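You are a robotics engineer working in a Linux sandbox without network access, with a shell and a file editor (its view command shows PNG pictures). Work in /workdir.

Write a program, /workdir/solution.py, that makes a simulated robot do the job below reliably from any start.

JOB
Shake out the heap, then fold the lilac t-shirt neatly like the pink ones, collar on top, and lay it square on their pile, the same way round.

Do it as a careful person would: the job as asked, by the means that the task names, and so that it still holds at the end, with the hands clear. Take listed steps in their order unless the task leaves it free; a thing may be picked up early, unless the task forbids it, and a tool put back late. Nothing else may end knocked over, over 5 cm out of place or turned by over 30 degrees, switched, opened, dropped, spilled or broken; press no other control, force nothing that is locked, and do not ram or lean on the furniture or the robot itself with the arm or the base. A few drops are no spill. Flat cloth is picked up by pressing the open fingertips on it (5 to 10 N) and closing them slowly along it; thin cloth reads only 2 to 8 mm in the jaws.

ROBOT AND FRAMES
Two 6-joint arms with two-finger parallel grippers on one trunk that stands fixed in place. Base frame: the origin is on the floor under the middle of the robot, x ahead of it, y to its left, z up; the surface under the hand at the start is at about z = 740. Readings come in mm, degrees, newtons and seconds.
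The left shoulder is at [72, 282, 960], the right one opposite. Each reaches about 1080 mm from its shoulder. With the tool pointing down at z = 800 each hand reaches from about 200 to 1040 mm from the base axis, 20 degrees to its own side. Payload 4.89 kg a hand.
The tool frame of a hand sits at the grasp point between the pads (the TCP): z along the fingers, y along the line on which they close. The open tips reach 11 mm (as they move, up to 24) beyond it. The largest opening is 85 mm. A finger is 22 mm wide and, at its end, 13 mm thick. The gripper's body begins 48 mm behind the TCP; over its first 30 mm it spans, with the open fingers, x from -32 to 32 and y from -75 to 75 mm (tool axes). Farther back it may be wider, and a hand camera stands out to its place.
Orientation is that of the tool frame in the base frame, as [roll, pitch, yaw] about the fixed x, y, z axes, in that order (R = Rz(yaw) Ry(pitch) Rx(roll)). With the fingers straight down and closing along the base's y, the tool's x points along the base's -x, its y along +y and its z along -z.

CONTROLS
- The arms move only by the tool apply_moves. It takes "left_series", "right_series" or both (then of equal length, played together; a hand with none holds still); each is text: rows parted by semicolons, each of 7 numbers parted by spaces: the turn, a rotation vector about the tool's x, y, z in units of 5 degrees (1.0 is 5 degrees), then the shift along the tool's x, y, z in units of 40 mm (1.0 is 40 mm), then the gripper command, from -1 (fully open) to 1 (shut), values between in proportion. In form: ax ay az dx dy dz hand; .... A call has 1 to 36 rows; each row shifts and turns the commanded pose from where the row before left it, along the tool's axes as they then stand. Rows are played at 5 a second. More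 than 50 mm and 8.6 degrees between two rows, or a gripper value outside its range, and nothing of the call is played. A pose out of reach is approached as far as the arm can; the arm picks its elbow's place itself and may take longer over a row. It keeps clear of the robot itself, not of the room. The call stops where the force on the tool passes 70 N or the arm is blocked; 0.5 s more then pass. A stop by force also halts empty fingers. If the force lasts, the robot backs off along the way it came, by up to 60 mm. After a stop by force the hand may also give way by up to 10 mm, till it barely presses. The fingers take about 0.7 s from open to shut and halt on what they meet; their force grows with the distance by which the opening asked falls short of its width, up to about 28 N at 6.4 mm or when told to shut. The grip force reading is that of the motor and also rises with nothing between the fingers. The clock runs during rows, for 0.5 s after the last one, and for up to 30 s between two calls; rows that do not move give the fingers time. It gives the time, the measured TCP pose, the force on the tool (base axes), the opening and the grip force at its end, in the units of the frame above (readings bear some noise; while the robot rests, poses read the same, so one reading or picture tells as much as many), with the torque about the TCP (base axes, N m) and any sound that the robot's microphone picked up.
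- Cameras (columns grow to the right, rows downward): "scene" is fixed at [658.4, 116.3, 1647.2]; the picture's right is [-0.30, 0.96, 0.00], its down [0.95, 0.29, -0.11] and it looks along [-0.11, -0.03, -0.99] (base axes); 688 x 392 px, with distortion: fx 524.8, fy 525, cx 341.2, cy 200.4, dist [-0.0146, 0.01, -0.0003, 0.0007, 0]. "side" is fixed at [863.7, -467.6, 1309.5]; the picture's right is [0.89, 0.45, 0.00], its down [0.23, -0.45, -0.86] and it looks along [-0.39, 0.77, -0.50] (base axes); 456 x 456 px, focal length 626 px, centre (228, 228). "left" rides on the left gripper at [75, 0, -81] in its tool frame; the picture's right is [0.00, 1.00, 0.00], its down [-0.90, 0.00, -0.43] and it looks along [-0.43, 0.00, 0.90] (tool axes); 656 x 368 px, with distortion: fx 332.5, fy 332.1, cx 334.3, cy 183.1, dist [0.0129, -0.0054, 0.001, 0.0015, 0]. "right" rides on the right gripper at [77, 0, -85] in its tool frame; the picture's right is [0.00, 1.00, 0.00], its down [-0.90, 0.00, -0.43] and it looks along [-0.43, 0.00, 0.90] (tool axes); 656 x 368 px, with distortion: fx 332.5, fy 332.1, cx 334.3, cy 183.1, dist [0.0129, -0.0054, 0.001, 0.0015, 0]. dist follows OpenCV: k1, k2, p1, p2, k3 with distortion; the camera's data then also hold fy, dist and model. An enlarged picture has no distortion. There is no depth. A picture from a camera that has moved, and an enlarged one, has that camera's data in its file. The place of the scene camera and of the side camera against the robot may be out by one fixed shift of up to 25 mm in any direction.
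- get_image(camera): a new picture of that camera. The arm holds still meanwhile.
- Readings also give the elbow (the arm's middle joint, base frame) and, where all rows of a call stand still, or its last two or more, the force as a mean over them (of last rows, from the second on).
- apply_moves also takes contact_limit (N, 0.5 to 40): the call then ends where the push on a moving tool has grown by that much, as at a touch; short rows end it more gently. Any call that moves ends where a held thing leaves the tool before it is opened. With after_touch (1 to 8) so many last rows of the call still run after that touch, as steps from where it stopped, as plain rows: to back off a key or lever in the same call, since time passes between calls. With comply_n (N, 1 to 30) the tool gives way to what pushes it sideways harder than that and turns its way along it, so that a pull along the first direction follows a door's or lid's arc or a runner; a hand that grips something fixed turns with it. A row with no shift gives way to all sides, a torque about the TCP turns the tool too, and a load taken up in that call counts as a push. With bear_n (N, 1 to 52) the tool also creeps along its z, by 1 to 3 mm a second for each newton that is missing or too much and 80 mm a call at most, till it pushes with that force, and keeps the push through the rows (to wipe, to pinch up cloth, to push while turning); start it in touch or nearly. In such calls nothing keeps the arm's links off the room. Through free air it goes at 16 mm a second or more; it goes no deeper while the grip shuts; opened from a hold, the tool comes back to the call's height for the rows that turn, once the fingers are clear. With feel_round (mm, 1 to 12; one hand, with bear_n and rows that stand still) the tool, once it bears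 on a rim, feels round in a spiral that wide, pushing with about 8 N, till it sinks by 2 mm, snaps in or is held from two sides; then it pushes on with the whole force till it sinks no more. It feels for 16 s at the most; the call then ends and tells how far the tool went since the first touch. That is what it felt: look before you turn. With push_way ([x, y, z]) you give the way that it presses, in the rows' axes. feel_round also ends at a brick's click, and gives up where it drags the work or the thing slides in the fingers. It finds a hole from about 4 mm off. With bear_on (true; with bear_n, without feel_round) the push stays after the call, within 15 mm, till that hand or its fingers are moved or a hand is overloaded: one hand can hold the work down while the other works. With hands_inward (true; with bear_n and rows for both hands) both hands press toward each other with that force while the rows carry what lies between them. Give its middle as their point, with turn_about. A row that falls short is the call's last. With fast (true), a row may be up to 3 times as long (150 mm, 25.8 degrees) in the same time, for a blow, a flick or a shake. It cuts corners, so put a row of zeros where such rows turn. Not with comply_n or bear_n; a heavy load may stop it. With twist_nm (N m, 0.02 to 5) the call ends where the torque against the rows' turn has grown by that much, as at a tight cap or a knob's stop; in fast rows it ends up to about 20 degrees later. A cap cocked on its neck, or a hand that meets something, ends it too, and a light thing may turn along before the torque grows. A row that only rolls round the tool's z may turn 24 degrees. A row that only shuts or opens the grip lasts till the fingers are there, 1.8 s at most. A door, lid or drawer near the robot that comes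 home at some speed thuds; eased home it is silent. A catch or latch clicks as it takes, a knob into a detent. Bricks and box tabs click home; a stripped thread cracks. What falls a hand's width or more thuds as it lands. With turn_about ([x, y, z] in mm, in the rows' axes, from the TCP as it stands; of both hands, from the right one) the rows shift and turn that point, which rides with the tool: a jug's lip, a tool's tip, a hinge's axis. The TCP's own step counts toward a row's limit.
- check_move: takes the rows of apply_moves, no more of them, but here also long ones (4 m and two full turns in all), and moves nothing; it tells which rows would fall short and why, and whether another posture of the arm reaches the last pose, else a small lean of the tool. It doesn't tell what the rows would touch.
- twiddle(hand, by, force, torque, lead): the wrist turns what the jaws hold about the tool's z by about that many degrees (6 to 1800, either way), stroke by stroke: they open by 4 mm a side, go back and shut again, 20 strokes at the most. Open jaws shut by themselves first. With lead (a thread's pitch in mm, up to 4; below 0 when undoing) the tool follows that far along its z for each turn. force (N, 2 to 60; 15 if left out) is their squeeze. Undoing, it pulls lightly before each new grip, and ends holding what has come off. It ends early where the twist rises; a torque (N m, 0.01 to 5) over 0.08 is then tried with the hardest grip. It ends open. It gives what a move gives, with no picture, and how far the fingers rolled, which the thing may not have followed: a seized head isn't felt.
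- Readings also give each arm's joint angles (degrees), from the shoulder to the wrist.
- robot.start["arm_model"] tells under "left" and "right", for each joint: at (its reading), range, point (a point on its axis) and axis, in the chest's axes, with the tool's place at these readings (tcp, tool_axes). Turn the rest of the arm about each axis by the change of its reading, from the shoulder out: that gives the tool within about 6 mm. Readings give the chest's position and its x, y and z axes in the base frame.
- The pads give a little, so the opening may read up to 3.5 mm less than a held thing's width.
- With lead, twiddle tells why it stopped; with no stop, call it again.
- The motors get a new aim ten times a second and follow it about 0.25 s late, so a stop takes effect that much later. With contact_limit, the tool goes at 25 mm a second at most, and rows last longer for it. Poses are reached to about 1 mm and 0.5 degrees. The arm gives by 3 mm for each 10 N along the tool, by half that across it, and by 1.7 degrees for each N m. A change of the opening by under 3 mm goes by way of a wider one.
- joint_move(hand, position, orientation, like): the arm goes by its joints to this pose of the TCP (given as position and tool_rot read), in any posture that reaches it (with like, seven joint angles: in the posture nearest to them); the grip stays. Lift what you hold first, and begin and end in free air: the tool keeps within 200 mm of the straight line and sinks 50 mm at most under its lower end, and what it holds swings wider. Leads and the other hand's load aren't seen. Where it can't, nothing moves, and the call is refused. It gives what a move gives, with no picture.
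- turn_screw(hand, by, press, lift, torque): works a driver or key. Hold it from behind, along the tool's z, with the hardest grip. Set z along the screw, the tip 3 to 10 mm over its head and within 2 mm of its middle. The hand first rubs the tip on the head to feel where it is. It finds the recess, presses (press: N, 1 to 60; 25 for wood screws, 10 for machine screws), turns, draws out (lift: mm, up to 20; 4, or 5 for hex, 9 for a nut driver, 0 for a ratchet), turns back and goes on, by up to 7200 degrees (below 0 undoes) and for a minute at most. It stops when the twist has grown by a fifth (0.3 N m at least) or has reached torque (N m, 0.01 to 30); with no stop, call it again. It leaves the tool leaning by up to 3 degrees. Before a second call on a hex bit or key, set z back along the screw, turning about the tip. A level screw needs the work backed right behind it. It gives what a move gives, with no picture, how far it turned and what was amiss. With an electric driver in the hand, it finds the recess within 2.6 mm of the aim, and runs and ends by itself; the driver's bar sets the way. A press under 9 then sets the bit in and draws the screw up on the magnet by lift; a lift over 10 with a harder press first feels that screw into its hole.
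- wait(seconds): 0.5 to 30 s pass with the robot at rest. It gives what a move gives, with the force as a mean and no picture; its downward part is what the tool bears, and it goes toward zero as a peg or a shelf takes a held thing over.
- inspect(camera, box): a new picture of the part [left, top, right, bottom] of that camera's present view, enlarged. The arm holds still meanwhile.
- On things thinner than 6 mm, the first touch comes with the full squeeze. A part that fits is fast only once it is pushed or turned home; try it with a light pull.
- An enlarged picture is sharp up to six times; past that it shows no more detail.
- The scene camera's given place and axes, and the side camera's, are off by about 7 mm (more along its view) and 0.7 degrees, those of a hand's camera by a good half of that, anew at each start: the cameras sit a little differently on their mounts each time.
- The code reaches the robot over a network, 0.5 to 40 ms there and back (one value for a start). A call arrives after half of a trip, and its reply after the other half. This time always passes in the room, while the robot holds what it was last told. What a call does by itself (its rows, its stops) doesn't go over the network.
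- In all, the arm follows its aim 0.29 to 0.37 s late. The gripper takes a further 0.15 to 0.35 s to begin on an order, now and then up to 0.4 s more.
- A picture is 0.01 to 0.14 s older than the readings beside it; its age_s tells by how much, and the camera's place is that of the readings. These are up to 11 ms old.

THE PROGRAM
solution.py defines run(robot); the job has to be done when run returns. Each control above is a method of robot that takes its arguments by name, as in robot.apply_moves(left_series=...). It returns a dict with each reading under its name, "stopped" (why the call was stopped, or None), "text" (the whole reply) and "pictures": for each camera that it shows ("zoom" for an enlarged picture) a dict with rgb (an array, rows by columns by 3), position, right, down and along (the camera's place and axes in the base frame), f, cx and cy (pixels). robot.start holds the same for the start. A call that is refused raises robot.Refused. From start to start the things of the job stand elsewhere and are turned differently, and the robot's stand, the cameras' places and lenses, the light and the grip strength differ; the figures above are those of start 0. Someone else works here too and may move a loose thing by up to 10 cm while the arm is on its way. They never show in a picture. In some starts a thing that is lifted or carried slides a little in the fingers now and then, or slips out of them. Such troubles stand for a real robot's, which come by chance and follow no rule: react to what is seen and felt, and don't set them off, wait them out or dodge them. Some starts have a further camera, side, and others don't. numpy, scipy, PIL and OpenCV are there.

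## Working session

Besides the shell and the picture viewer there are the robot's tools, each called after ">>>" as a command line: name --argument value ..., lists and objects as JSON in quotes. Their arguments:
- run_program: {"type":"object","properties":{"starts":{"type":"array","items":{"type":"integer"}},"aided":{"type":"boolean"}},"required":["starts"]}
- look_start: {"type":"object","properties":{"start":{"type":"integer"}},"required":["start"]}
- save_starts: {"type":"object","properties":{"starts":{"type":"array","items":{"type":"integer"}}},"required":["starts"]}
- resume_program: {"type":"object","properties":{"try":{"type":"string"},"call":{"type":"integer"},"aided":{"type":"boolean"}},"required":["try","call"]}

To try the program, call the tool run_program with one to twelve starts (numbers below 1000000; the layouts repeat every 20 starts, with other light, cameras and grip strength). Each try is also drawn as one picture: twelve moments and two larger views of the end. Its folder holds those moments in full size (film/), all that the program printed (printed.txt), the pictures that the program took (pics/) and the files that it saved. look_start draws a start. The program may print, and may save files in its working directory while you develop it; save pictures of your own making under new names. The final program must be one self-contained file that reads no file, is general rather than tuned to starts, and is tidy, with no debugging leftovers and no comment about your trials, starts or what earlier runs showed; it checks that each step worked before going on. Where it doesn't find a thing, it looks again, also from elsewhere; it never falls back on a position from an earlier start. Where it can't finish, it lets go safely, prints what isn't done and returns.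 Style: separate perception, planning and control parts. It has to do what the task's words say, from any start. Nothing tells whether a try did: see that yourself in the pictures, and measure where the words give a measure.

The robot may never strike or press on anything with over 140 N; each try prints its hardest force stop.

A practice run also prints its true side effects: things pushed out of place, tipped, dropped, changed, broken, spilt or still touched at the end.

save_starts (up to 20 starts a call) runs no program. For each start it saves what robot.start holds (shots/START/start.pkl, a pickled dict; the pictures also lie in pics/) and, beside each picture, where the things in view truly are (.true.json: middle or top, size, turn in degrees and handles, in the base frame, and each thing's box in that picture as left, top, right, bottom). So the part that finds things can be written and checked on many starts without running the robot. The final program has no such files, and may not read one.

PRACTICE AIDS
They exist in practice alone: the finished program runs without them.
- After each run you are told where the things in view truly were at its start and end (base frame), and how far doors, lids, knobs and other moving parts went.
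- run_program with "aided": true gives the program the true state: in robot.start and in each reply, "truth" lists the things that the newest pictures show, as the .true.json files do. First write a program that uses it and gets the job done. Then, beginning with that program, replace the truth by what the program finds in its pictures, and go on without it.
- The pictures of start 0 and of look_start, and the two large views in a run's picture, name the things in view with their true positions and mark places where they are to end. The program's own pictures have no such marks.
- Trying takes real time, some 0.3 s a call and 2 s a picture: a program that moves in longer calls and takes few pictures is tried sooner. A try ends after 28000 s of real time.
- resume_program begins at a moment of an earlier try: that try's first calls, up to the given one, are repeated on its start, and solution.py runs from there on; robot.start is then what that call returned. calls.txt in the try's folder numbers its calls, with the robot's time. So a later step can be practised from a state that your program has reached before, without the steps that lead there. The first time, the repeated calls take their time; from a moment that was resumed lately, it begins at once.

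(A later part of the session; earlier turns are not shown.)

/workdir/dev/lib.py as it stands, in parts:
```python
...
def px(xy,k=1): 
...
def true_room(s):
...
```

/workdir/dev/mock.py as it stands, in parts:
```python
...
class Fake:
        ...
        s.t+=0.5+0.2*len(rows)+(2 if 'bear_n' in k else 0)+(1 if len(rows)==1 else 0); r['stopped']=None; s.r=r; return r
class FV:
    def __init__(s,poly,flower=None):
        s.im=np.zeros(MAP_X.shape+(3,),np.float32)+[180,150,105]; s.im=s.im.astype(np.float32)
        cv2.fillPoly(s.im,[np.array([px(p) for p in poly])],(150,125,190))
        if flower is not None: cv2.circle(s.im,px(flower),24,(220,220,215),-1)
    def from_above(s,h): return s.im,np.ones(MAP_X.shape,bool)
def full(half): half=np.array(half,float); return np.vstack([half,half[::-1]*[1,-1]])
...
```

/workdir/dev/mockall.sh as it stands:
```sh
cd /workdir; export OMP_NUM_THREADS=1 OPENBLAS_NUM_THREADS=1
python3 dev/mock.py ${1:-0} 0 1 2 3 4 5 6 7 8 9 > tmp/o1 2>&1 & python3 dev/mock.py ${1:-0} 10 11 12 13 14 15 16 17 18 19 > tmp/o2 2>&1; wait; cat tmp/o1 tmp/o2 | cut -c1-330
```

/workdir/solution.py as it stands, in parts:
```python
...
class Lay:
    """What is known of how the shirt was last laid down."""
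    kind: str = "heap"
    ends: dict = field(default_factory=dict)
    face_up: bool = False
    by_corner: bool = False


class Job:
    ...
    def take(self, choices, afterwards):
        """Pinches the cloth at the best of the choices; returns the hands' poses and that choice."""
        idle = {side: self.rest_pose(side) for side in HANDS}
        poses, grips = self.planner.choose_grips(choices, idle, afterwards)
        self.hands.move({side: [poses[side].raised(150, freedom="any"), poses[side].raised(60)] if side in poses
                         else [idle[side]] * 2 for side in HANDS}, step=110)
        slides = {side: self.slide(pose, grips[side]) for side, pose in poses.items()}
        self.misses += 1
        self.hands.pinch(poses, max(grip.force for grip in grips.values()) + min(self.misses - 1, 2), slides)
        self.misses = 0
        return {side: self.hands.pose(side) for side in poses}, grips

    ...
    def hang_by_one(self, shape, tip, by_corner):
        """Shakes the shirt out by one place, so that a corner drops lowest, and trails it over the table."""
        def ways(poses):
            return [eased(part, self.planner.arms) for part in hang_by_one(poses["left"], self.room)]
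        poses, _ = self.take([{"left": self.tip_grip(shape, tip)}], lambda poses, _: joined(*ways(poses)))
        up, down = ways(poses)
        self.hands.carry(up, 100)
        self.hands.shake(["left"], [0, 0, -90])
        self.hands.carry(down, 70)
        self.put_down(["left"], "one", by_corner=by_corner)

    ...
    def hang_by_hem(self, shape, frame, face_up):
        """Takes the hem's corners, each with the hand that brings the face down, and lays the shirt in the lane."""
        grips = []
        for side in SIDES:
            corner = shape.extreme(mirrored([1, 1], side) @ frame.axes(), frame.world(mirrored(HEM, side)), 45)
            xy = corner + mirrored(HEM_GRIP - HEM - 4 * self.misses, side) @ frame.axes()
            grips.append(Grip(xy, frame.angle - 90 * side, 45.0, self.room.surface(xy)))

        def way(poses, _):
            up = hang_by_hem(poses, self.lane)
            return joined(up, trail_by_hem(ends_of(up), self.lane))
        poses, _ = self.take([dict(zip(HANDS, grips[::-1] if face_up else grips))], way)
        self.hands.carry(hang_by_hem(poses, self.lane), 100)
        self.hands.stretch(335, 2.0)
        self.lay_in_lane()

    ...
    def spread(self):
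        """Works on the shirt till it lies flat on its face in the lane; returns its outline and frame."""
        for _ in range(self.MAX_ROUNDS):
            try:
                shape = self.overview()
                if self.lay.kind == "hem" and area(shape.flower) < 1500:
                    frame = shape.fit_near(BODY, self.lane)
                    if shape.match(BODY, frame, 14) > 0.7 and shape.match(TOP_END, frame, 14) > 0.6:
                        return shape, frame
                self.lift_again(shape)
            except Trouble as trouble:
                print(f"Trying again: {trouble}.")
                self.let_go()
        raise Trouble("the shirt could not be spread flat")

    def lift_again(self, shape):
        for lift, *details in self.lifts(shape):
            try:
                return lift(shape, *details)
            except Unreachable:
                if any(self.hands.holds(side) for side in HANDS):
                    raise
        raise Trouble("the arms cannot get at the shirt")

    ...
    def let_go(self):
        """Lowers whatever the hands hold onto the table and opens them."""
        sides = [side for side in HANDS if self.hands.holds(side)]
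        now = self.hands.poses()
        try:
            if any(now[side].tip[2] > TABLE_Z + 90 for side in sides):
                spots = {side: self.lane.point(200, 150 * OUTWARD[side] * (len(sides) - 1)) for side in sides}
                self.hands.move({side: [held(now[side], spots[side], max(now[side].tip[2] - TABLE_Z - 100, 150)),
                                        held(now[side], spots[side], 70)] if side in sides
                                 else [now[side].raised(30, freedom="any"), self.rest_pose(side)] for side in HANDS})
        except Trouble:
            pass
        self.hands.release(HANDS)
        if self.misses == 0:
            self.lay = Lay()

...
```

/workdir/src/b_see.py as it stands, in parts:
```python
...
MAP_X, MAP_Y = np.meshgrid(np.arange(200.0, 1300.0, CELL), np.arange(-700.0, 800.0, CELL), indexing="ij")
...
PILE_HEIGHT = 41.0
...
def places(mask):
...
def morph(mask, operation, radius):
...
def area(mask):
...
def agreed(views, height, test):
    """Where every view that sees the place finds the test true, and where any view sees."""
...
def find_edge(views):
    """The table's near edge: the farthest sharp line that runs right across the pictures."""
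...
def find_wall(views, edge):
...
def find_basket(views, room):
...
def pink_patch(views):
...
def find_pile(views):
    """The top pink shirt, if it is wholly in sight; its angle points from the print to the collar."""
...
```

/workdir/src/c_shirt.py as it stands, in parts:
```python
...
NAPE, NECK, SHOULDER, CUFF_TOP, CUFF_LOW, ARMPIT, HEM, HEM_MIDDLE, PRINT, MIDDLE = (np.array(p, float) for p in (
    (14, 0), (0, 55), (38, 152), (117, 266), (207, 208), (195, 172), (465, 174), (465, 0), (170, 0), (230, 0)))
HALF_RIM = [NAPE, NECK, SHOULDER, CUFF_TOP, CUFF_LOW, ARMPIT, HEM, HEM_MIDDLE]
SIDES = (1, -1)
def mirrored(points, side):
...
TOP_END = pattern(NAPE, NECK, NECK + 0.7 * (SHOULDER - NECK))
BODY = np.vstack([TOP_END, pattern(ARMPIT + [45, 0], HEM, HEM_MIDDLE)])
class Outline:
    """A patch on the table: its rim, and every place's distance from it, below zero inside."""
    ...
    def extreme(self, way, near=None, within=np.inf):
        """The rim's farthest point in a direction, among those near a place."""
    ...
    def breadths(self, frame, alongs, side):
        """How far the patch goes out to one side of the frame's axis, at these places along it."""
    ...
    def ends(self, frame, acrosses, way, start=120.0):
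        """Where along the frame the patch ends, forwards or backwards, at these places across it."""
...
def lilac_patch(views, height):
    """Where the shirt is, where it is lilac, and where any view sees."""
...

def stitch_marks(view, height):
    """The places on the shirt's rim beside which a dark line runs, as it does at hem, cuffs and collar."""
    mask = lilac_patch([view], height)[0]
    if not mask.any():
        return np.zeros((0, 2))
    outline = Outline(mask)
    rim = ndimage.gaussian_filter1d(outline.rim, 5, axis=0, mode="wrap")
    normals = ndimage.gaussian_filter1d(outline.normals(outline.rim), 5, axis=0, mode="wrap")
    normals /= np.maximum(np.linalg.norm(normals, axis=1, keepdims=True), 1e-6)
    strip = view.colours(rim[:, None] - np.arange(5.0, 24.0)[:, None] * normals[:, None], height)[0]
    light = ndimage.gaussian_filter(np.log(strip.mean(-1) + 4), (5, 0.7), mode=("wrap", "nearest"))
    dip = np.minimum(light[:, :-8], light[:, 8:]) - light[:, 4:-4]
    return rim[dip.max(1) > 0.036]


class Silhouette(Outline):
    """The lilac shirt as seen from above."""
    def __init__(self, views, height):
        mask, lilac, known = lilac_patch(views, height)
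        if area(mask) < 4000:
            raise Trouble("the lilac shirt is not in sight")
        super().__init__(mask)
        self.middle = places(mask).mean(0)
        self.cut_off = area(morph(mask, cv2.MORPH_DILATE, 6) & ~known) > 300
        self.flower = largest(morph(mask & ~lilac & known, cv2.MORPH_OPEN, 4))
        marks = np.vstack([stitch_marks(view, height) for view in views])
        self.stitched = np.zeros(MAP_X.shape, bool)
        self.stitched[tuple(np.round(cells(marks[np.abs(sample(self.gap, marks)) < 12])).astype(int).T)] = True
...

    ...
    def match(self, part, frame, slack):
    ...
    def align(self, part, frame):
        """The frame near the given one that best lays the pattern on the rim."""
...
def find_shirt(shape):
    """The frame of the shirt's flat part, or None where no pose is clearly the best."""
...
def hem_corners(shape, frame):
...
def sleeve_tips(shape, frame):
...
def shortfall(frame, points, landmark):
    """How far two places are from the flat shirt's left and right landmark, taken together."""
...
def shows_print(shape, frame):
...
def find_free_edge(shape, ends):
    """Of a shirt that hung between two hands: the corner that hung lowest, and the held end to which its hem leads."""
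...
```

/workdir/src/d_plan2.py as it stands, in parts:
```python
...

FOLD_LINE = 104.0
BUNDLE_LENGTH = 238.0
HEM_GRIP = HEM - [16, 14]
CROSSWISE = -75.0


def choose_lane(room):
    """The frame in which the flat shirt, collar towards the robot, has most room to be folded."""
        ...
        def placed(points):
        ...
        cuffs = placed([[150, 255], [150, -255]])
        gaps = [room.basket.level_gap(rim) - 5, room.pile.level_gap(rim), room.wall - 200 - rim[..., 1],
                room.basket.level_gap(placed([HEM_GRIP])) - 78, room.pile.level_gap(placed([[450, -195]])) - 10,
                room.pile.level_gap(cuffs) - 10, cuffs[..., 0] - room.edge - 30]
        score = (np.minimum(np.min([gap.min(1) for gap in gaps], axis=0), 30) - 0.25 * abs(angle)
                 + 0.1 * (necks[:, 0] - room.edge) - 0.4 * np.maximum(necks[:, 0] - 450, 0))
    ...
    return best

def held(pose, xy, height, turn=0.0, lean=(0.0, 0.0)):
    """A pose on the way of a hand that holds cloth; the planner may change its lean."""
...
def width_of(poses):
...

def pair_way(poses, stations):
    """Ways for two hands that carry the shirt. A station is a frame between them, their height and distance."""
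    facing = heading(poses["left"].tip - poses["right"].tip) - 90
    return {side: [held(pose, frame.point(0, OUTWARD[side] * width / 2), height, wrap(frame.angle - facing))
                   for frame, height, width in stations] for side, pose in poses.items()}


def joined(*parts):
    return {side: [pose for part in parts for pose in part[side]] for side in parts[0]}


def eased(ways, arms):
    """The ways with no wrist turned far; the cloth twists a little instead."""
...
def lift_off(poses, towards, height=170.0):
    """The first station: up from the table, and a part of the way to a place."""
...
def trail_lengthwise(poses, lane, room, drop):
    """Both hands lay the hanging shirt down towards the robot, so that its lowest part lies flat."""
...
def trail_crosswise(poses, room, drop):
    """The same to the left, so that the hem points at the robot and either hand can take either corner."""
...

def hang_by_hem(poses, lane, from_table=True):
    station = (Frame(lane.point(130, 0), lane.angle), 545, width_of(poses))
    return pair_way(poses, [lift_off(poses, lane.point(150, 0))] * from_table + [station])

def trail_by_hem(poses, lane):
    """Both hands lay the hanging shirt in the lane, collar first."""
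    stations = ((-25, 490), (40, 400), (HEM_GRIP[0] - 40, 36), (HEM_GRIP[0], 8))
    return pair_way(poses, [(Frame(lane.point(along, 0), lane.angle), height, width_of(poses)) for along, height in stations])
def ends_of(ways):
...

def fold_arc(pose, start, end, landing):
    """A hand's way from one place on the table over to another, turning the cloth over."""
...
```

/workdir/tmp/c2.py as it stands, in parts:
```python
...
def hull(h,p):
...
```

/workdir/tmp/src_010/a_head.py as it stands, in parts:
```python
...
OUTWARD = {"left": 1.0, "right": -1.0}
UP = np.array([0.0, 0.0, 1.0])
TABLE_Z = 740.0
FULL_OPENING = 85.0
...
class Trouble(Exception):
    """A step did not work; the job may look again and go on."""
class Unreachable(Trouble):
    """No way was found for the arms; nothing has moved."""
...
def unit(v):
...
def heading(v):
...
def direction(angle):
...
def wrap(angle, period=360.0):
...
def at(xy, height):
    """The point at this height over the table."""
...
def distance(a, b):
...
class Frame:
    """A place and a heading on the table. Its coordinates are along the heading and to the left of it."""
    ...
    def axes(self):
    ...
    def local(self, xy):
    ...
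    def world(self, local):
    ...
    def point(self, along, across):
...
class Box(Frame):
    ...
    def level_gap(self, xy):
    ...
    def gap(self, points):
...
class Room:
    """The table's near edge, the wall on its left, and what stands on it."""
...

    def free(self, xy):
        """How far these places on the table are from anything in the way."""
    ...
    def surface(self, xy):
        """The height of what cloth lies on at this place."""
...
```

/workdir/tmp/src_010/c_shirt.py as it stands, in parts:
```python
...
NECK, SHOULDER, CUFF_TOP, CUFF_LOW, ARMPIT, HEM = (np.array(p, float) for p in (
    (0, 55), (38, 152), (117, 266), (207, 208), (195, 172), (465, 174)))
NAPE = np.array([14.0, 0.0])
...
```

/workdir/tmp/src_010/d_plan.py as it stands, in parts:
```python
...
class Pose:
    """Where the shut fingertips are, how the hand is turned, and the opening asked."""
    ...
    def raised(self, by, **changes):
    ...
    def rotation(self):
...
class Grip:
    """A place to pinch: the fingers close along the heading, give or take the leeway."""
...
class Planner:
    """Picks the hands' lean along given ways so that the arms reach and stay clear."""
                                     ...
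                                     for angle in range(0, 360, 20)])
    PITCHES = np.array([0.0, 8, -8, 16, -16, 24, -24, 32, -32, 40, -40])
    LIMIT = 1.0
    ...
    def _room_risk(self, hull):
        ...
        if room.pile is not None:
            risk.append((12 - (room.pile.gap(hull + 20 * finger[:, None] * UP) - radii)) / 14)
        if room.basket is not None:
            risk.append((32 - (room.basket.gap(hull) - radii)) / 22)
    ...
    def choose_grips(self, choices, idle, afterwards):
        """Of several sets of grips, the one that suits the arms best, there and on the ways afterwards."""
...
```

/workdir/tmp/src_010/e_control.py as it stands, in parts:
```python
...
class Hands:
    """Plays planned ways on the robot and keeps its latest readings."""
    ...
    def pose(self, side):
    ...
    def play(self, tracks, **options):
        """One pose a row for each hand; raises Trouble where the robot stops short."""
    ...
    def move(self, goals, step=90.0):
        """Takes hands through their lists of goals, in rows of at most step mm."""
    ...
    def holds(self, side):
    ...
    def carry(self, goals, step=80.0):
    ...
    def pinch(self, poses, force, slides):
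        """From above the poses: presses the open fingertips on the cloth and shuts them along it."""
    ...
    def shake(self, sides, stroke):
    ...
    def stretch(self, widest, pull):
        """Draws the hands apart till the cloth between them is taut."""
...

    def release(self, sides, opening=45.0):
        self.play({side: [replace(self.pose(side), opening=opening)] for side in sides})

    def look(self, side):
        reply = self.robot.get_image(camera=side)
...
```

```bash
cd /workdir && sed -i 's/(195, 172), (465, 174), (465, 0)/(195, 172), (470, 174), (470, 0)/' src/c_shirt.py && cat > src/c_shirt2.py <<'E'


# --------------------------------------------------------------------------
# Perception: checks on the folds. Each gives the shirt's frame, or None.
# --------------------------------------------------------------------------

FOLDED_WIDTH = 212.0
LOWER_BODY = np.arange(240.0, 441.0, 20.0)
STRIP = np.arange(60.0, 441.0, 20.0)
BUNDLE = np.arange(50.0, 201.0, 15.0)


def at_neck(shape, frame):
    return Frame(frame.point(shape.ends(frame, [-55, 55], -1).mean(), 0), frame.angle)


def centred(shape, frame, alongs):
    """The frame moved onto the line midway between the two long edges, and the widths across it."""
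    left, right = (shape.breadths(frame, alongs, side) for side in SIDES)
    slope, offset = np.polyfit(alongs, (left - right) / 2, 1)
    return at_neck(shape, Frame(frame.point(0, offset), frame.angle + np.degrees(np.arctan(slope)))), left + right


def check_flat(shape, lane):
    """Face down near the lane, at its full length and width."""
    frame = find_shirt(shape)
    if frame is None or area(shape.flower) > 1200 or abs(wrap(frame.angle - lane.angle)) > 20:
        return None
    frame = at_neck(shape, shape.align(BODY, frame))
    hem = shape.ends(frame, np.arange(-120, 121, 40), 1)
    sides = np.array([shape.breadths(frame, LOWER_BODY, side) for side in SIDES])
    flat = (shape.match(TOP_END, frame, 14) > 0.7 and np.median(hem) > 455 and hem.min() > 443
            and sides.min() > 138 and np.median(sides.sum(0)) > 325)
    return frame if flat else None


def check_first_side(shape, frame):
    folded, flat = shape.breadths(frame, STRIP, 1), shape.breadths(frame, LOWER_BODY, -1)
    return frame if 80 < folded.min() and folded.max() < 132 and flat.min() > 130 else None


def check_second_side(shape, frame):
    frame, widths = centred(shape, frame, STRIP)
    even = 175 < widths.min() and widths.max() < FOLDED_WIDTH + 35 and abs(np.median(widths) - FOLDED_WIDTH) < 22
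    return frame if even and shape.ends(frame, [-70, 0, 70], 1).min() > 430 else None


def check_bundle(shape, frame):
    frame, widths = centred(shape, frame, BUNDLE)
    lengths = shape.ends(frame, np.arange(-75, 76, 25), 1)
    neat = (abs(np.median(widths) - FOLDED_WIDTH) < 25 and np.ptp(widths) < 40 and 215 < np.median(lengths) < 265
            and np.ptp(lengths) < 28 and shape.area < 1.06 * np.median(widths) * np.median(lengths))
    return frame if neat else None


def bundle_middle(shape, frame):
    return frame.point(np.median(shape.ends(frame, np.arange(-75, 76, 25), 1)) / 2, 0)


def pile_shift(views, pile):
    """How far the pile has moved, judged by the pink that shows beside the shirt on it."""
    pink = morph(agreed(views, PILE_HEIGHT - 2, is_pink)[0], cv2.MORPH_OPEN, 6)
    if area(pink) < 3000:
        return np.zeros(2)
    low, high = np.percentile(pile.local(places(pink)), [1, 99], axis=0)
    half = np.array([pile.length, pile.width]) / 2
    return (np.where(high - half > 28, high - half, 0) + np.where(low + half < -28, low + half, 0)) @ pile.axes()
E
python3 - <<'E'
p='/workdir/src/d_plan2.py'; s=open(p).read()
s=s.replace('''FOLD_LINE = 104.0
BUNDLE_LENGTH = 238.0
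HEM_GRIP = HEM - [16, 14]
CROSSWISE = -75.0
''','''HEM_GRIP = HEM - [8, 14]
HEM_LANDING = 22.0
CROSSWISE = -75.0
''')
a=s.index("def pair_way("); b=s.index("def joined(")
s=s[:a]+'''def pair_way(poses, stations):
    """Ways for two hands that carry the shirt.

    A station is a frame between them, their height, their distance and, if given, their lean along the frame.
    """
    facing = heading(poses["left"].tip - poses["right"].tip) - 90
    return {side: [held(pose, frame.point(0, OUTWARD[side] * width / 2), height, wrap(frame.angle - facing),
                        sum(lean) * direction(frame.angle))
                   for frame, height, width, *lean in stations] for side, pose in poses.items()}


'''+s[b:]
a=s.index("def fold_arc(")
s=s[:a]+'''def edge_grip(frame, edge, inward, opening, beyond=6.0, **more):
    """A grip whose outer finger comes down so far beyond a place on the rim, and the place under its inner finger."""
    inward = np.asarray(inward, float)
    return (Grip(frame.world(edge + (opening / 2 - beyond) * inward), heading(inward @ frame.axes()), opening=opening, **more),
            edge + (opening - beyond) * inward)


def side_fold(shape, frame, side, beyond):
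    """The grips on the sleeve and on the hem of one side, each with the place and height to which it is taken."""
    alongs = np.array([125.0, shape.ends(frame, [125 * side], 1)[0] - 22])
    lines = np.full(2, FOLDED_WIDTH / 2)
    if side < 0:
        first = np.polyval(np.polyfit(STRIP, shape.breadths(frame, STRIP, 1), 1), alongs)
        lines = np.clip(FOLDED_WIDTH - first, 94, 118)
    moves = []
    for along, edge, line, opening, height in zip(alongs, shape.breadths(frame, alongs, side), lines + [2, -3], (40, 34),
                                                  (26, 22) if side > 0 else (34, 24)):
        grip, bitten = edge_grip(frame, np.array([along, side * edge]), [0, -side], opening, beyond, leeway=30.0)
        moves.append((grip, frame.point(along, 2 * side * line - bitten[1]), height))
    return moves


def half_fold(shape, frame, beyond):
    """The same for the two grips on the hem that lay it behind the collar."""
    moves = []
    for across, edge in zip((72, -72), shape.ends(frame, [72, -72], 1)):
        grip, bitten = edge_grip(frame, np.array([edge, across]), [-1, 0], 46, beyond, leeway=30.0, height=4.0, force=8.0)
        moves.append((grip, frame.point(HEM_LANDING + edge - bitten[0], across), 38))
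    return moves


def fold_arc(pose, start, end, landing):
    """A hand's way from one place on the table over to another, turning the cloth over."""
    radius = distance(start, end) / 2
    way = []
    for angle in (40, 90, 140, 180):
        share = (1 - np.cos(np.radians(angle))) / 2
        height = 4 + 0.8 * radius * np.sin(np.radians(angle)) + (landing - 4) * np.sqrt(share)
        lean = (1 - share) * pose.lean + 35 * share * unit(start - end)
        way.append(held(pose, pose.tip[:2] + share * (end - pose.tip[:2]), height, 0.0, lean))
    return way


def bundle_grips(shape, frame, room, beyond):
    """The two grips on the folded shirt's fold."""
    return [edge_grip(frame, np.array([edge, across]), [-1, 0], 52, beyond, leeway=15.0, force=10.0, roll=12.0,
                      height=14 + room.surface(frame.point(edge - 40, across)))[0]
            for across, edge in zip((78, -78), shape.ends(frame, [78, -78], 1))]


def lay_on_pile(poses, bundle, length, target):
    """Both hands lift the folded shirt by its fold and trail it over the pile, which brings the collar on top."""
    width, hang = width_of(poses), length - 15
    start = (poses["left"].tip + poses["right"].tip) / 2
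    facing = heading(poses["left"].tip - poses["right"].tip) - 90

    def over_bundle(back, rise):
        return Frame(start[:2] - back * direction(bundle.angle), facing), start[2] - TABLE_Z + rise, width

    def over_pile(along, height, lean):
        return Frame(target.point(along + length / 2 - hang, 0), target.angle), PILE_HEIGHT + height, width, lean
    return (pair_way(poses, [over_bundle(50, 110), over_bundle(140, hang + 70), over_pile(hang + 20, hang + 45, 10)]),
            pair_way(poses, [over_pile(hang + 20, hang + 12, 10), over_pile(hang / 2 + 8, hang / 2 + 8, 30),
                             over_pile(0, 24, 50)]))
'''
open(p,'w').write(s)

p='/workdir/src/d_plan.py'; s=open(p).read()
s=s.replace('''            risk.append((12 - (room.pile.gap(hull + 20 * finger[:, None] * UP) - radii)) / 14)
''','''            beside = finger & (hull[..., 2] < TABLE_Z + room.pile.height)
            risk.append(np.where(beside, (28 - (room.pile.level_gap(hull) - radii)) / 14,
                                 np.where(finger, 0, (12 - (room.pile.gap(hull) - radii)) / 14)))
''')
s=s.replace('''    PITCHES = np.array''','''    PITCHES = np.array''')
open(p,'w').write(s)

p='/workdir/src/e_control.py'; s=open(p).read()
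a=s.index("    def release("); b=s.index("    def look(")
s=s[:a]+'''    def release(self, sides):
        """Opens the fingers a little, then wider as they draw back along themselves."""
        now = self.poses()
        self.play({side: [replace(now[side], tip=now[side].tip - back * now[side].rotation().apply(UP),
                                  opening=max(opening, now[side].opening))
                          for back, opening in ((0, 22), (12, 32), (40, 45))] for side in sides})

'''+s[b:]
open(p,'w').write(s)
E
cat > src/f_job.py <<'E'


# --------------------------------------------------------------------------
# The job
# --------------------------------------------------------------------------

@dataclass
class Lay:
    """What is known of how the shirt was last laid down."""
    kind: str = "heap"
    ends: dict = field(default_factory=dict)
    face_up: bool = False
    by_corner: bool = False


class Job:
    """Round by round: looks, checks that the last step worked, and takes the next one or starts over."""
    MAX_ROUNDS = 60
    STAGES = ("shaken out flat", "folded on one side", "folded on both sides", "folded in half", "laid on the pile")

    def __init__(self, robot):
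        self.room = Room()
        self.planner = Planner(robot.start, self.room)
        self.hands = Hands(robot, self.planner)
        self.lane = self.frame = None
        self.lay = Lay()
        self.stage = self.misses = self.two_handed = self.placings = 0
        self.aim = np.zeros(2)

    # Looking

    def look_from(self, **poses):
        now = self.hands.poses()
        self.hands.move({side: [now[side].raised(max(TABLE_Z + 150 - now[side].tip[2], 0), freedom="any"),
                                replace(pose, freedom="none")] for side, pose in poses.items()}, step=120)
        return [self.hands.look(side) for side in poses]

    def find_table(self):
        views = []
        for x in (490, 600, 420, 680):
            views += self.look_from(left=vantage((x, 280), 440, -20, 10), right=vantage((x + 50, -20), 390, -30))
            edge = find_edge(views)
            wall = edge and find_wall(views, edge)
            if wall:
                self.room.edge, self.room.wall = edge, wall
                return views
        raise Trouble("the table's edge and the wall were not found")

    def survey(self):
        room = self.room
        views = self.find_table()
        for shift in ((0, 0), (130, 0), (0, -130), (0, 130), (-90, 0)):
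            views += self.look_from(left=vantage((room.edge + 150 + shift[0], room.wall - 270), 460),
                                    right=vantage(np.add((room.edge + 130, room.wall - 900), shift), 420))
            room.basket = room.basket or find_basket(views, room)
            room.pile = find_pile(views[-1:]) or self.look_for_pile(pink_patch(views)[0])
            if room.pile:
                self.lane = choose_lane(room)
                return
        raise Trouble("the pink pile was not found")

    def look_for_pile(self, pink):
        if area(pink) > 3000:
            return find_pile(self.look_from(right=vantage(places(pink).mean(0) - [100, 0], 420)))
        return None

    def look_round(self):
        """Views of the basket and the pile; notes where either has been moved."""
        room = self.room
        views = self.look_from(left=vantage((room.edge + 150, room.wall - 270), 460),
                               right=vantage(room.pile.centre - [100, 0], 420))
        pile, basket = find_pile(views[1:]), find_basket(views, room)
        if room.update(pile, basket):
            self.lane = choose_lane(room)
        return views

    def overview(self):
        """The shirt's outline; where it is not wholly in sight, from more places."""
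        height = (6.0, 7.0, 10.0, 18.0)[self.stage]
        spare = self.look_round()
        x, y = max(self.room.edge + 80, 420), self.lane.point(200, 0)[1]
        views = []
        for ahead in (0, 170):
            views += self.look_from(**{side: vantage((x + ahead, y + 135 * OUTWARD[side]), 490 - ahead / 2, -3)
                                       for side in HANDS})
            if wholly_seen(views, height):
                break
            views += spare
            spare = []
        return Silhouette(views, height)

    # Taking hold

    def rest_pose(self, side):
        y = self.room.wall - 260 if side == "left" else -420
        return Pose(at((self.room.edge + 20, y), 440), 20 * OUTWARD[side], opening=FULL_OPENING)

    def take(self, choices, afterwards):
        """Pinches the cloth at the best of the choices; returns the hands' poses and that choice."""
        idle = {side: self.rest_pose(side) for side in HANDS}
        poses, grips = self.planner.choose_grips(choices, idle, afterwards)
        self.hands.move({side: [poses[side].raised(150, freedom="any"), poses[side].raised(60)] if side in poses
                         else [idle[side]] * 2 for side in HANDS}, step=110)
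        force = max(grip.force for grip in grips.values()) + min(self.misses, 2)
        self.misses += 1
        self.hands.pinch(poses, min(force, 10), {side: closing_slide(pose, grips[side]) for side, pose in poses.items()})
        self.misses = 0
        return {side: self.hands.pose(side) for side in poses}, grips

    def tip_grip(self, shape, tip):
        inward = shape.inward(tip)
        xy = tip + (15 + 8 * min(self.misses, 3)) * inward
        return Grip(xy, heading(inward), 90.0, self.room.surface(xy))

    def put_down(self, sides, kind, **known):
        self.lay = Lay(kind, {side: self.hands.pose(side).tip[:2] for side in sides}, **known)
        self.two_handed = self.two_handed + 1 if len(sides) == 2 else 0
        self.hands.release(sides)

    def let_go(self):
        """Lowers whatever the hands hold onto the table and opens them."""
        sides = [side for side in HANDS if self.hands.holds(side)]
        now = self.hands.poses()
        try:
            if any(now[side].tip[2] > TABLE_Z + 130 for side in sides):
                spots = {side: self.lane.point(200, 150 * OUTWARD[side] * (len(sides) - 1)) for side in sides}
                self.hands.move({side: [held(now[side], spots[side], max(now[side].tip[2] - TABLE_Z - 100, 150)),
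                                        held(now[side], spots[side], 70)] if side in sides
                                 else [now[side].raised(30, freedom="any"), self.rest_pose(side)] for side in HANDS})
        except Trouble as trouble:
            print(f"Letting go where the hands are: {trouble}.")
        try:
            self.hands.release(HANDS)
        except Trouble as trouble:
            print(f"The hands did not draw back: {trouble}.")

    # Shaking the shirt out

    def hang_by_one(self, shape, tip, by_corner):
        """Shakes the shirt out by one place, so that a corner drops lowest, and trails it over the table."""
        def ways(poses):
            return [eased(part, self.planner.arms) for part in hang_by_one(poses["left"], self.room)]
        poses, _ = self.take([{"left": self.tip_grip(shape, tip)}], lambda poses, _: joined(*ways(poses)))
        self.lay = Lay()
        up, down = ways(poses)
        self.hands.carry(up, 100)
        self.hands.shake(["left"], [0, 0, -90])
        self.hands.carry(down, 70)
        self.put_down(["left"], "one", by_corner=by_corner)

    def hang_by_two(self, shape, tips, kind, drop=355.0, either_way=True, crosswise=False):
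        """Shakes the shirt out by two places, the first in the left hand, and lays its lower part flat."""
        grips = [self.tip_grip(shape, tip) for tip in tips]

        def up(poses):
            return eased(hang_by_two(poses, self.lane, drop), self.planner.arms)

        def down(poses):
            return eased(trail_crosswise(poses, self.room, drop) if crosswise
                         else trail_lengthwise(poses, self.lane, self.room, drop), self.planner.arms)
        poses, _ = self.take(hand_orders(grips)[:1 + either_way], lambda poses, _: joined(up(poses), down(ends_of(up(poses)))))
        self.lay = Lay()
        self.hands.carry(up(poses), 100)
        self.hands.stretch(540, 2.5)
        self.hands.shake(HANDS, [0, 0, -70])
        self.hands.carry(down(self.hands.poses()), 70)
        self.put_down(HANDS, kind, face_up=crosswise)

    def hang_by_hem(self, frame, corners, face_up):
        """Takes the hem's corners, each with the hand that brings the face down, and lays the shirt in the lane."""
        grips = []
        for corner, side in zip(corners, SIDES):
            xy = corner + mirrored(HEM_GRIP - HEM + 2 - 5 * self.misses, side) @ frame.axes()
            grips.append(Grip(xy, frame.angle - 90 * side, 30.0, self.room.surface(xy)))

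        def way(poses, _):
            up = hang_by_hem(poses, self.lane)
            return joined(up, trail_by_hem(ends_of(up), self.lane))
        poses, _ = self.take([hand_orders(grips)[face_up]], way)
        self.lay = Lay()
        self.hands.carry(hang_by_hem(poses, self.lane), 100)
        self.hands.stretch(335, 2.0)
        self.hands.shake(HANDS, [0, 0, -50])
        self.hands.carry(trail_by_hem(self.hands.poses(), self.lane), 60)
        self.put_down(HANDS, "hem")

    def lifts_by_landmarks(self, shape, frame):
        """Holding one end of the shirt flattens the other, so the ends take turns."""
        corners, sleeves = hem_corners(shape, frame), sleeve_tips(shape, frame)
        face_up = self.lay.face_up or shows_print(shape, frame)
        hem_gap, sleeve_gap = shortfall(frame, corners, HEM), shortfall(frame, sleeves, CUFF_TOP)
        whole_hem = 285 < distance(*corners) < 375
        hem_next = {"hem": False, "low": whole_hem, "sleeves": True}.get(self.lay.kind, hem_gap < max(sleeve_gap, 70))
        if hem_next and whole_hem:
            yield self.hang_by_hem, frame, corners, face_up
        if hem_next and hem_gap < 300 and (not whole_hem or sleeve_gap > 250):
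            yield self.hang_by_two, shape, corners, "low", 440.0
        drop = HEM[0] + 5 - max(frame.local(sleeves)[:, 0].mean(), 60)
        face_down = sleeves[::-1] if face_up else sleeves
        yield self.hang_by_two, shape, face_down, "sleeves", drop, False
        yield self.hang_by_two, shape, face_down[::-1], "sleeves", drop, False, True
        yield self.hang_by_two, shape, corners, "low", 440.0

    def lifts(self, shape):
        """The ways to lift the shirt next, the most promising first."""
        lay = self.lay
        if self.misses < 3 and self.two_handed < 8:
            frame = find_shirt(shape)
            if frame:
                yield from self.lifts_by_landmarks(shape, frame)
            if len(lay.ends) == 2 and lay.kind != "hem":
                yield self.hang_by_two, shape, find_free_edge(shape, lay.ends), "two", 400.0
            if lay.kind == "one":
                top = lay.ends["left"]
                tail = shape.rim[np.linalg.norm(shape.rim - top, axis=1).argmax()]
                if lay.by_corner and distance(top, tail) > 380:
                    yield self.hang_by_two, shape, [shape.extreme(top - shape.middle, top, 50), tail], "two"
                yield self.hang_by_one, shape, tail, True
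        tips = outliers(shape, self.room, lay.ends.values())
        skip = max(self.misses - 2, 0) % len(tips)
        for tip in tips[skip:] + tips[:skip]:
            yield self.hang_by_one, shape, tip, shape.area > 100000

    def first_in_reach(self, steps):
        """Takes the first of the steps for which the arms find a way."""
        for step, *details in steps:
            try:
                return step(*details)
            except Unreachable:
                if any(self.hands.holds(side) for side in HANDS):
                    raise
        raise Unreachable("the arms cannot get at the shirt")

    # Folding and placing

    def fold(self, moves):
        """Each move is a grip, and the place and height to which the cloth that it holds is turned over."""
        def way(poses, chosen):
            return {side: fold_arc(poses[side], grip.xy, end, landing)
                    for side in HANDS for grip, end, landing in moves if grip is chosen[side]}
        self.hands.carry(way(*self.take(hand_orders([move[0] for move in moves]), way)), 40)
        self.put_down(HANDS, "fold")

    def place(self, shape, grips):
        length = 2 * distance(bundle_middle(shape, self.frame), self.frame.centre)
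        target = Frame(self.room.pile.centre + self.aim, self.room.pile.angle)

        def ways(poses):
            return lay_on_pile(poses, self.frame, length, target)
        poses, _ = self.take([dict(zip(HANDS, sorted(grips, key=lambda grip: -grip.xy[1])))],
                             lambda poses, _: joined(*ways(poses)))
        up, down = ways(poses)
        self.hands.carry(up, 60)
        self.hands.carry(down, 40)
        self.placings += 1
        self.put_down(HANDS, "pile")

    def advance(self, shape):
        """The next fold or the placing; the outer fingers come down on the cloth where there is no room beside it."""
        def step(beyond):
            if self.stage < 2:
                return self.fold, side_fold(shape, self.frame, SIDES[self.stage], beyond)
            if self.stage == 2:
                return self.fold, half_fold(shape, self.frame, beyond)
            return self.place, shape, bundle_grips(shape, self.frame, self.room, beyond + 2)
        self.first_in_reach(step(beyond - 4 * self.misses) for beyond in (6, -8, -20))
        self.stage = min(self.stage + 1, 4)

    def start_over(self, reason):
        print(f"Starting over: {reason}.")
        self.stage, self.lay, self.two_handed, self.placings, self.aim = 0, Lay(), 8, 0, np.zeros(2)

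    def settle(self):
        """Whether the shirt lies neatly and square on the pile; if it is neat but not square, it is laid again."""
        pile = self.room.pile
        views = self.look_from(left=self.rest_pose("left"), right=vantage(pile.centre - [60, 0], 400))[1:]
        pile.centre = pile.centre + (moved := pile_shift(views, pile))
        shape = Silhouette(views, PILE_HEIGHT + 16)
        self.frame = check_bundle(shape, Frame(shape.middle + 120 * direction(pile.angle), pile.angle + 180))
        if self.frame is None or not shows_print(shape, self.frame):
            self.start_over("the shirt did not come down neatly")
            return False
        off = bundle_middle(shape, self.frame) - pile.centre
        allowed = 1 + 0.4 * (self.placings - 1)
        if np.abs(pile.axes() @ off).max() < 20 * allowed and abs(wrap(self.frame.angle + 180 - pile.angle)) < 7 * allowed:
            return True
        self.aim = np.clip(self.aim - 0.5 * (off + moved), -20, 20)
        self.advance(shape)
        return False

    def take_round(self):
        """One look and one step; true once the job is done."""
        if self.stage == 4:
            return self.settle()
        shape = self.overview()
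        if self.stage == 0:
            self.frame = check_flat(shape, self.lane)
        else:
            self.frame = (check_first_side, check_second_side, check_bundle)[self.stage - 1](shape, self.frame)
        if self.frame and self.misses < 4:
            try:
                self.advance(shape)
                return False
            except Unreachable:
                if any(self.hands.holds(side) for side in HANDS):
                    raise
        if self.stage > 0:
            self.start_over(f"the shirt is not neatly {self.STAGES[self.stage]}")
        self.first_in_reach(self.lifts(shape))
        return False

    def run(self):
        try:
            self.survey()
        except Trouble as trouble:
            print(f"Not done: {trouble}; the shirt is still in its heap.")
            return
        for _ in range(self.MAX_ROUNDS):
            try:
                if self.take_round():
                    print("Done: the lilac shirt lies folded on the pile.")
                    return
            except Trouble as trouble:
                print(f"Trying again: {trouble}.")
                self.let_go()
        print(f"Not done: the shirt is not neatly {', nor '.join(self.STAGES[self.stage:])}.")


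def run(robot):
    Job(robot).run()
E
python3 - <<'E'
p='/workdir/src/d_plan2.py'; s=open(p).read()
s=s.replace('''def held(pose, xy''','''def vantage(xy, height, lean=0.0, opening=FULL_OPENING):
    """A pose from which a hand's camera looks at the table."""
    return Pose(at(xy, height), 0.0, np.array([lean, 0.0]), opening)


def outliers(shape, room, held_before):
    """The shirt's corners, those first that stick out most and have room round them."""
    tips, fullness = shape.tips()
    scores = np.linalg.norm(tips - shape.middle, axis=1) - 300 * fullness + 2 * np.minimum(room.free(tips), 50)
    for place in held_before:
        scores -= 150 * (np.linalg.norm(tips - place, axis=1) < 80)
    return list(tips[np.argsort(-scores)])


def hand_orders(grips):
    return [dict(zip(HANDS, order)) for order in (grips, grips[::-1])]


def closing_slide(pose, grip):
    """The hand follows the closing inwards, so that the inner finger does not drag the cloth."""
    line = direction(pose.yaw + 90)
    return line * (line @ direction(grip.closing)) * 0.4 * grip.opening


def held(pose, xy''')
s=s.replace('''def hang_by_hem(poses, lane, from_table=True):
    station = (Frame(lane.point(130, 0), lane.angle), 545, width_of(poses))
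    return pair_way(poses, [lift_off(poses, lane.point(150, 0))] * from_table + [station])''','''def hang_by_hem(poses, lane):
    return pair_way(poses, [lift_off(poses, lane.point(150, 0)), (Frame(lane.point(130, 0), lane.angle), 550, width_of(poses))])''')
s=s.replace("stations = ((-25, 490), (40, 400),","stations = ((-25, 498), (40, 408),")
s=s.replace('''        gaps = [room.basket.level_gap(rim) - 5, room.pile.level_gap(rim), room.wall - 200 - rim[..., 1],
                room.basket.level_gap(placed([HEM_GRIP])) - 78, room.pile.level_gap(placed([[450, -195]])) - 10,
                room.pile.level_gap(cuffs) - 10, cuffs[..., 0] - room.edge - 30]
''','''        gaps = [room.pile.level_gap(rim), room.pile.level_gap(placed([[450, -195]])) - 10, room.pile.level_gap(cuffs) - 10,
                room.wall - 200 - rim[..., 1], cuffs[..., 0] - room.edge - 30]
        if room.basket:
            gaps += [room.basket.level_gap(rim) - 5, room.basket.level_gap(placed([HEM_GRIP])) - 78]
''')
open(p,'w').write(s)
p='/workdir/src/a_head.py'; s=open(p).read()
s=s.replace('''    def free(self, xy):''','''    def update(self, pile, basket):
        """Takes new sightings that have the known size; true where something has been moved."""
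        def alike(old, new):
            return old and new and distance(sorted([old.length, old.width]), sorted([new.length, new.width])) < 22
        moved = any(alike(old, new) and distance(old.centre, new.centre) > 20
                    for old, new in ((self.pile, pile), (self.basket, basket)))
        self.pile = pile if alike(self.pile, pile) else self.pile
        self.basket = basket if moved and alike(self.basket, basket) else self.basket
        return moved

    def free(self, xy):''')
open(p,'w').write(s)
p='/workdir/src/c_shirt.py'; s=open(p).read()
s=s.replace('''def stitch_marks(''','''def wholly_seen(views, height):
    mask, _, known = lilac_patch(views, height)
    return area(mask) > 15000 and area(morph(mask, cv2.MORPH_DILATE, 6) & ~known) < 300


def stitch_marks(''').replace('''        self.cut_off = area(morph(mask, cv2.MORPH_DILATE, 6) & ~known) > 300
''','')
open(p,'w').write(s)
E
ls src
```

```text
a_head.py
b_see.py
c_shirt.py
c_shirt2.py
d_plan.py
d_plan2.py
e_control.py
f_job.py
```

```bash
cd /workdir && python3 - <<'E'
p='/workdir/src/f_job.py'; s=open(p).read()
s=s.replace('''        self.hands.carry(down, 40)
        self.placings += 1
''','''        self.hands.carry(down, 40)
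''')
a=s.index("    def settle(self):"); b=s.index("    def take_round(self):")
s=s[:a]+'''    def settle(self):
        """Whether the shirt lies neatly and square on the pile; if it is neat but not square, it is laid again."""
        pile, height = self.room.pile, PILE_HEIGHT + 16
        views = self.look_from(left=self.rest_pose("left"), right=vantage(pile.centre - [60, 0], 400))[1:]
        moved = pile_shift(views, pile)
        pile.centre = pile.centre + moved
        shape = Silhouette(views, height) if wholly_seen(views, height) and self.corrections < 4 else None
        self.frame = shape and check_bundle(shape, Frame(shape.middle + 120 * direction(pile.angle), pile.angle + 180))
        if not self.frame or not shows_print(shape, self.frame):
            self.start_over("the shirt did not come down neatly")
            return False
        off, skew = bundle_middle(shape, self.frame) - pile.centre, wrap(self.frame.angle + 180 - pile.angle)
        if max(np.abs(pile.axes() @ off).max() / 20, abs(skew) / 7) < 1 + 0.25 * self.corrections:
            return True
        self.corrections += 1
        self.aim = np.clip(self.aim - 0.5 * (off + moved), -20, 20)
        self.advance(shape)
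        return False

'''+s[b:]
s=s.replace("self.placings","self.corrections")
open(p,'w').write(s)

p='/workdir/dev/mock.py'; s=open(p).read()
a=s.index("class FV:")
s=s[:a]+'''def fake_shape(poly,flower=None):
    m=cv2.fillPoly(np.zeros(MAP_X.shape,np.uint8),[np.array([px(p) for p in poly])],1)>0
    s=Silhouette.__new__(Silhouette); Outline.__init__(s,m); s.middle=places(m).mean(0); s.stitched=np.zeros_like(m); f=np.zeros(m.shape,np.uint8)
    if flower is not None: cv2.circle(f,px(flower),24,1,-1)
    s.flower=f>0; return s
def full(half): half=np.array(half,float); return np.vstack([half,half[::-1]*[1,-1]])
FOLD=[NAPE,NECK,(19,106),(470,104)]; TUCK=[NAPE,NECK,SHOULDER,(80,215),(190,215),ARMPIT,HEM]
def trial(n,seed,spread):
    rng=np.random.default_rng(seed); rb=Fake(n); J=Job(rb); room=true_room(n); J.room.__dict__.update(room.__dict__); J.lane=choose_lane(room)
    J.survey=lambda:None; J.hands.look=lambda side:None; J.MAX_ROUNDS=14
    st={'last':None,'up':rng.random()<0.5,'redo':rng.random()<0.4}; logs=[]
    if not spread: st.update(last='hang_by_hem',redo=False); J.lay=Lay('hem',{'left':0})
    def wrapm(name):
        f=getattr(J,name)
        def g(*a,**k):
            try: out=f(*a,**k)
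            except Trouble as e:
                fr=traceback.extract_tb(e.__traceback__); logs.append(f'FAIL-{name}{J.stage}@{fr[1].lineno}'+('(held)' if any(J.hands.holds(h) for h in HANDS) else '')); raise
            logs.append(name.replace('hang_by_','')+(':'+J.lay.kind if name=='hang_by_two' else '')+('X' if J.lay.face_up else ''))
            st['last']=name; st[name]=st.get(name,0)+1; return out
        setattr(J,name,g)
    for m in ('hang_by_one','hang_by_two','hang_by_hem','fold','place'): wrapm(m)
    def so(r): logs.append('STARTOVER'); raise SystemError
    J.start_over=so
    def overview():
        x,y=max(room.edge+80,420),J.lane.point(200,0)[1]
        J.look_from(left=vantage((room.edge+150,room.wall-270),460),right=vantage(room.pile.centre-[100,0],420))
        J.look_from(**{side:vantage((x,y+135*OUTWARD[side]),490,-3) for side in HANDS})
        L=J.lane; last=st['last']; g=J.lay.ends; fl=None
        jit=Frame(L.centre+rng.uniform(-1,1,2)*[10,18]+[6,-5],L.angle+rng.uniform(-3,3)) if 'jit' not in st else st['jit']
        if last is None or not g: poly=[np.array([room.edge+230,room.wall-490])+direction(a)*rng.uniform(80,135) for a in range(0,360,30)]
        elif last=='hang_by_one':
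            top=np.array([room.edge+290,room.wall-690]); F=Frame(g['left'],heading(top-g['left'])); D=distance(top,g['left'])-30
            poly=F.world([(-15,-12),(-15,12),(D-120,110),(D,rng.uniform(-80,80)),(D-100,-110)])
        elif last=='hang_by_two' and J.lay.kind=='two':
            sd=rng.choice([-1,1]); P=mirrored([NAPE,NECK,SHOULDER,CUFF_TOP,CUFF_LOW,ARMPIT,HEM,(150,-240),CUFF_TOP*[1,-1],SHOULDER*[1,-1],NECK*[1,-1]],sd)
            a,b=P[6],P[8]; F=Frame(np.zeros(2),-sd*90-heading(a-b)); F.centre=(g['left']+g['right'])/2-F.world((a+b)/2); poly=F.world(P); fl=F.world(PRINT) if st['up'] else None
        elif last=='hang_by_two' and J.lay.face_up:
            H=Frame(np.array([room.edge+215,room.pile.centre[1]+260]),CROSSWISE); F=Frame(H.point(-465,0),H.angle); poly=F.world(full([(150,150),(150,240),CUFF_LOW,ARMPIT,HEM]))
        elif last=='hang_by_two':
            F=Frame(L.point(350-465,-20),L.angle); poly=F.world(full([(130,250),CUFF_LOW,ARMPIT,HEM])); fl=F.point(170,0) if rng.random()<0.3 else None
        elif last=='hang_by_hem':
            if st['redo']: st['redo']=False; poly=jit.world(full(TUCK[:-1]+[(430,174)])); fl=jit.point(170,0) if rng.random()<0.5 else None
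            else: poly=jit.world(full(TUCK)); st['jit']=jit
        elif J.stage<3: poly=jit.world(np.vstack([FOLD,np.array(TUCK if J.stage==1 else FOLD,float)[::-1]*[1,-1]]))
        else: poly=jit.world(full([NAPE,NECK,(19,106),(238,106)]))
        return fake_shape(poly,fl)
    J.overview=overview
    def settle():
        P=room.pile; J.look_from(left=J.rest_pose("left"),right=vantage(P.centre-[60,0],400))
        if st['place']>1: raise SystemError
        J.frame=Frame(P.point(120,25),P.angle+180); J.advance(fake_shape(J.frame.world(full([NAPE,NECK,(19,106),(238,106)]))))
    J.settle=settle
    t=time.time()
    import io,contextlib
    try:
        with contextlib.redirect_stdout(io.StringIO()) as out: J.run()
    except SystemError: pass
    print(n,'e%d lane %d,%d,%.0f'%(room.edge,J.lane.centre[0]-room.edge,J.lane.centre[1],J.lane.angle),'t=%.0f cpu %.0f'%(rb.t,time.time()-t),*logs,set(out.getvalue().split('\\n'))-{''} or '',flush=True)
if __name__=='__main__':
    for n in map(int,sys.argv[2:]): trial(n,n+100*int(sys.argv[1]),not os.environ.get('FOLD'))
'''
open(p,'w').write(s)
E
time FOLD=1 sh dev/mockall.sh 0
```

```text
0 e501 lane -20,125,-15 t=80 cpu 7 fold fold fold place place 
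1 e399 lane 40,202,-15 t=80 cpu 10 fold fold fold place place 
2 e397 lane -10,89,-8 t=81 cpu 8 fold fold fold place place 
3 e350 lane 40,180,-18 t=81 cpu 8 fold fold fold place place 
4 e450 lane 0,168,-18 t=80 cpu 7 fold fold fold place place 
5 e400 lane 20,67,-8 t=78 cpu 9 fold fold fold place place 
6 e450 lane 0,95,-5 t=80 cpu 8 fold fold fold place place 
7 e451 lane 0,151,-5 t=78 cpu 9 fold fold fold place place 
8 e500 lane -20,94,-2 t=79 cpu 9 fold fold fold place place 
9 e350 lane 20,195,-12 t=78 cpu 8 fold fold fold place place 
10 e497 lane -20,93,-5 t=80 cpu 8 fold fold fold place place 
11 e293 lane 30,207,-12 t=79 cpu 9 fold fold fold place place 
12 e400 lane -20,84,-10 t=80 cpu 8 fold fold fold place place 
13 e396 lane 30,112,-10 t=79 cpu 9 fold fold fold place place 
14 e352 lane 40,162,-5 t=78 cpu 9 fold fold fold place place 
15 e500 lane -20,96,-8 t=78 cpu 9 fold fold fold place place 
16 e447 lane -10,153,-12 t=82 cpu 8 fold fold fold place place 
17 e399 lane 10,137,-18 t=82 cpu 8 fold fold fold place place 
18 e400 lane 40,155,-10 t=78 cpu 8 fold fold fold place place 
19 e450 lane 0,185,-12 t=82 cpu 10 fold fold fold place place 
real	1m28.799s
user	2m45.443s
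sys	0m5.282s
```

```bash
cd /workdir && sh dev/mockall.sh 1 | sed 's/fold fold fold place place/OK/'
```

```text
0 e501 lane -20,125,-15 t=251 cpu 37 one one two:two two:sleeves FAIL-hang_by_hem0@179 FAIL-hang_by_two0@163(held) one one two:two FAIL-hang_by_two0@161 two:sleevesX hem fold fold fold place {'Trying again: there is no clear way for the arms.', 'Not done: the shirt is not neatly laid on the pile.'}
1 e399 lane 40,202,-15 t=224 cpu 30 one one two:two two:sleeves hem two:sleeves hem OK 
2 e397 lane -10,89,-8 t=183 cpu 24 one one two:two two:sleeves hem OK 
3 e350 lane 40,180,-18 t=285 cpu 50 one one two:two two:sleeves FAIL-hang_by_hem0@179 two:sleeves FAIL-hang_by_hem0@179 two:sleeves FAIL-hang_by_hem0@179 two:sleeves FAIL-hang_by_hem0@179 two:sleeves FAIL-hang_by_hem0@179 two:sleeves FAIL-hang_by_hem0@179 two:sleeves one two:two two:sleeves FAIL-hang_by_hem0@179 two:sleeves {'No
4 e450 lane 0,168,-18 t=182 cpu 22 one one two:two two:sleeves hem OK 
5 e400 lane 20,67,-8 t=180 cpu 28 one one two:two FAIL-hang_by_two0@161 two:sleevesX hem OK 
6 e450 lane 0,95,-5 t=251 cpu 37 one one two:two two:sleeves FAIL-hang_by_hem0@179 FAIL-hang_by_two0@161 two:sleevesX hem FAIL-hang_by_two0@161 two:sleevesX hem OK 
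7 e451 lane 0,151,-5 t=199 cpu 32 one one two:two two:sleeves FAIL-hang_by_hem0@179 FAIL-hang_by_two0@161 FAIL-hang_by_two0@161 two:low hem OK 
8 e500 lane -20,94,-2 t=178 cpu 27 one one two:two FAIL-hang_by_two0@161 two:sleevesX hem OK 
9 e350 lane 20,195,-12 t=224 cpu 35 one one two:two two:sleeves FAIL-hang_by_hem0@179 two:sleeves FAIL-hang_by_hem0@179 FAIL-hang_by_two0@161 two:sleevesX hem OK 
10 e497 lane -20,93,-5 t=280 cpu 52 one one two:two FAIL-hang_by_two0@163(held) one one two:two FAIL-hang_by_two0@161 FAIL-hang_by_two0@161 two:low FAIL-hang_by_hem0@179 two:sleeves FAIL-hang_by_hem0@179 two:sleeves FAIL-hang_by_hem0@179 two:sleeves FAIL-hang_by_hem0@179 FAIL-hang_by_two0@161 FAIL-hang_by_two0@161 two:low FAIL-h
11 e293 lane 30,207,-12 t=271 cpu 63 one one two:two two:sleeves hem two:sleeves FAIL-hang_by_hem0@179 FAIL-hang_by_two0@161 FAIL-hang_by_two0@161 two:low FAIL-hang_by_hem0@179 FAIL-hang_by_two0@161 FAIL-hang_by_two0@161 two:low FAIL-hang_by_hem0@179 FAIL-hang_by_two0@161 FAIL-hang_by_two0@161 two:low hem fold fold fold place {'
12 e400 lane -20,84,-10 t=175 cpu 25 one one two:two two:sleeves hem OK 
13 e396 lane 30,112,-10 t=245 cpu 40 one one two:two two:sleeves hem two:sleeves FAIL-hang_by_hem0@179 FAIL-hang_by_two0@161 two:sleevesX hem OK 
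14 e352 lane 40,162,-5 t=224 cpu 29 one one two:two two:sleeves hem FAIL-hang_by_two0@161 two:sleevesX hem OK 
15 e500 lane -20,96,-8 t=183 cpu 25 one one two:two FAIL-hang_by_two0@161 two:sleevesX hem OK 
16 e447 lane -10,153,-12 t=262 cpu 44 one one two:two two:sleeves FAIL-hang_by_hem0@179 two:sleeves FAIL-hang_by_hem0@179 two:sleeves FAIL-hang_by_hem0@179 two:sleeves FAIL-hang_by_hem0@179 FAIL-hang_by_two0@163(held) one one two:two two:sleeves FAIL-hang_by_hem0@179 FAIL-hang_by_two0@163(held) one {'Trying again: there is no cl
17 e399 lane 10,137,-18 t=273 cpu 46 one one two:two two:sleeves hem two:sleeves FAIL-hang_by_hem0@179 FAIL-hang_by_two0@163(held) one one two:two two:sleeves FAIL-hang_by_hem0@179 FAIL-hang_by_two0@163(held) one one {'Trying again: there is no clear way for the arms.', 'Not done: the shirt is not neatly shaken out flat, nor fol
18 e400 lane 40,155,-10 t=181 cpu 22 one one two:two two:sleeves hem OK 
19 e450 lane 0,185,-12 t=183 cpu 24 one one two:two two:sleeves hem OK 
```

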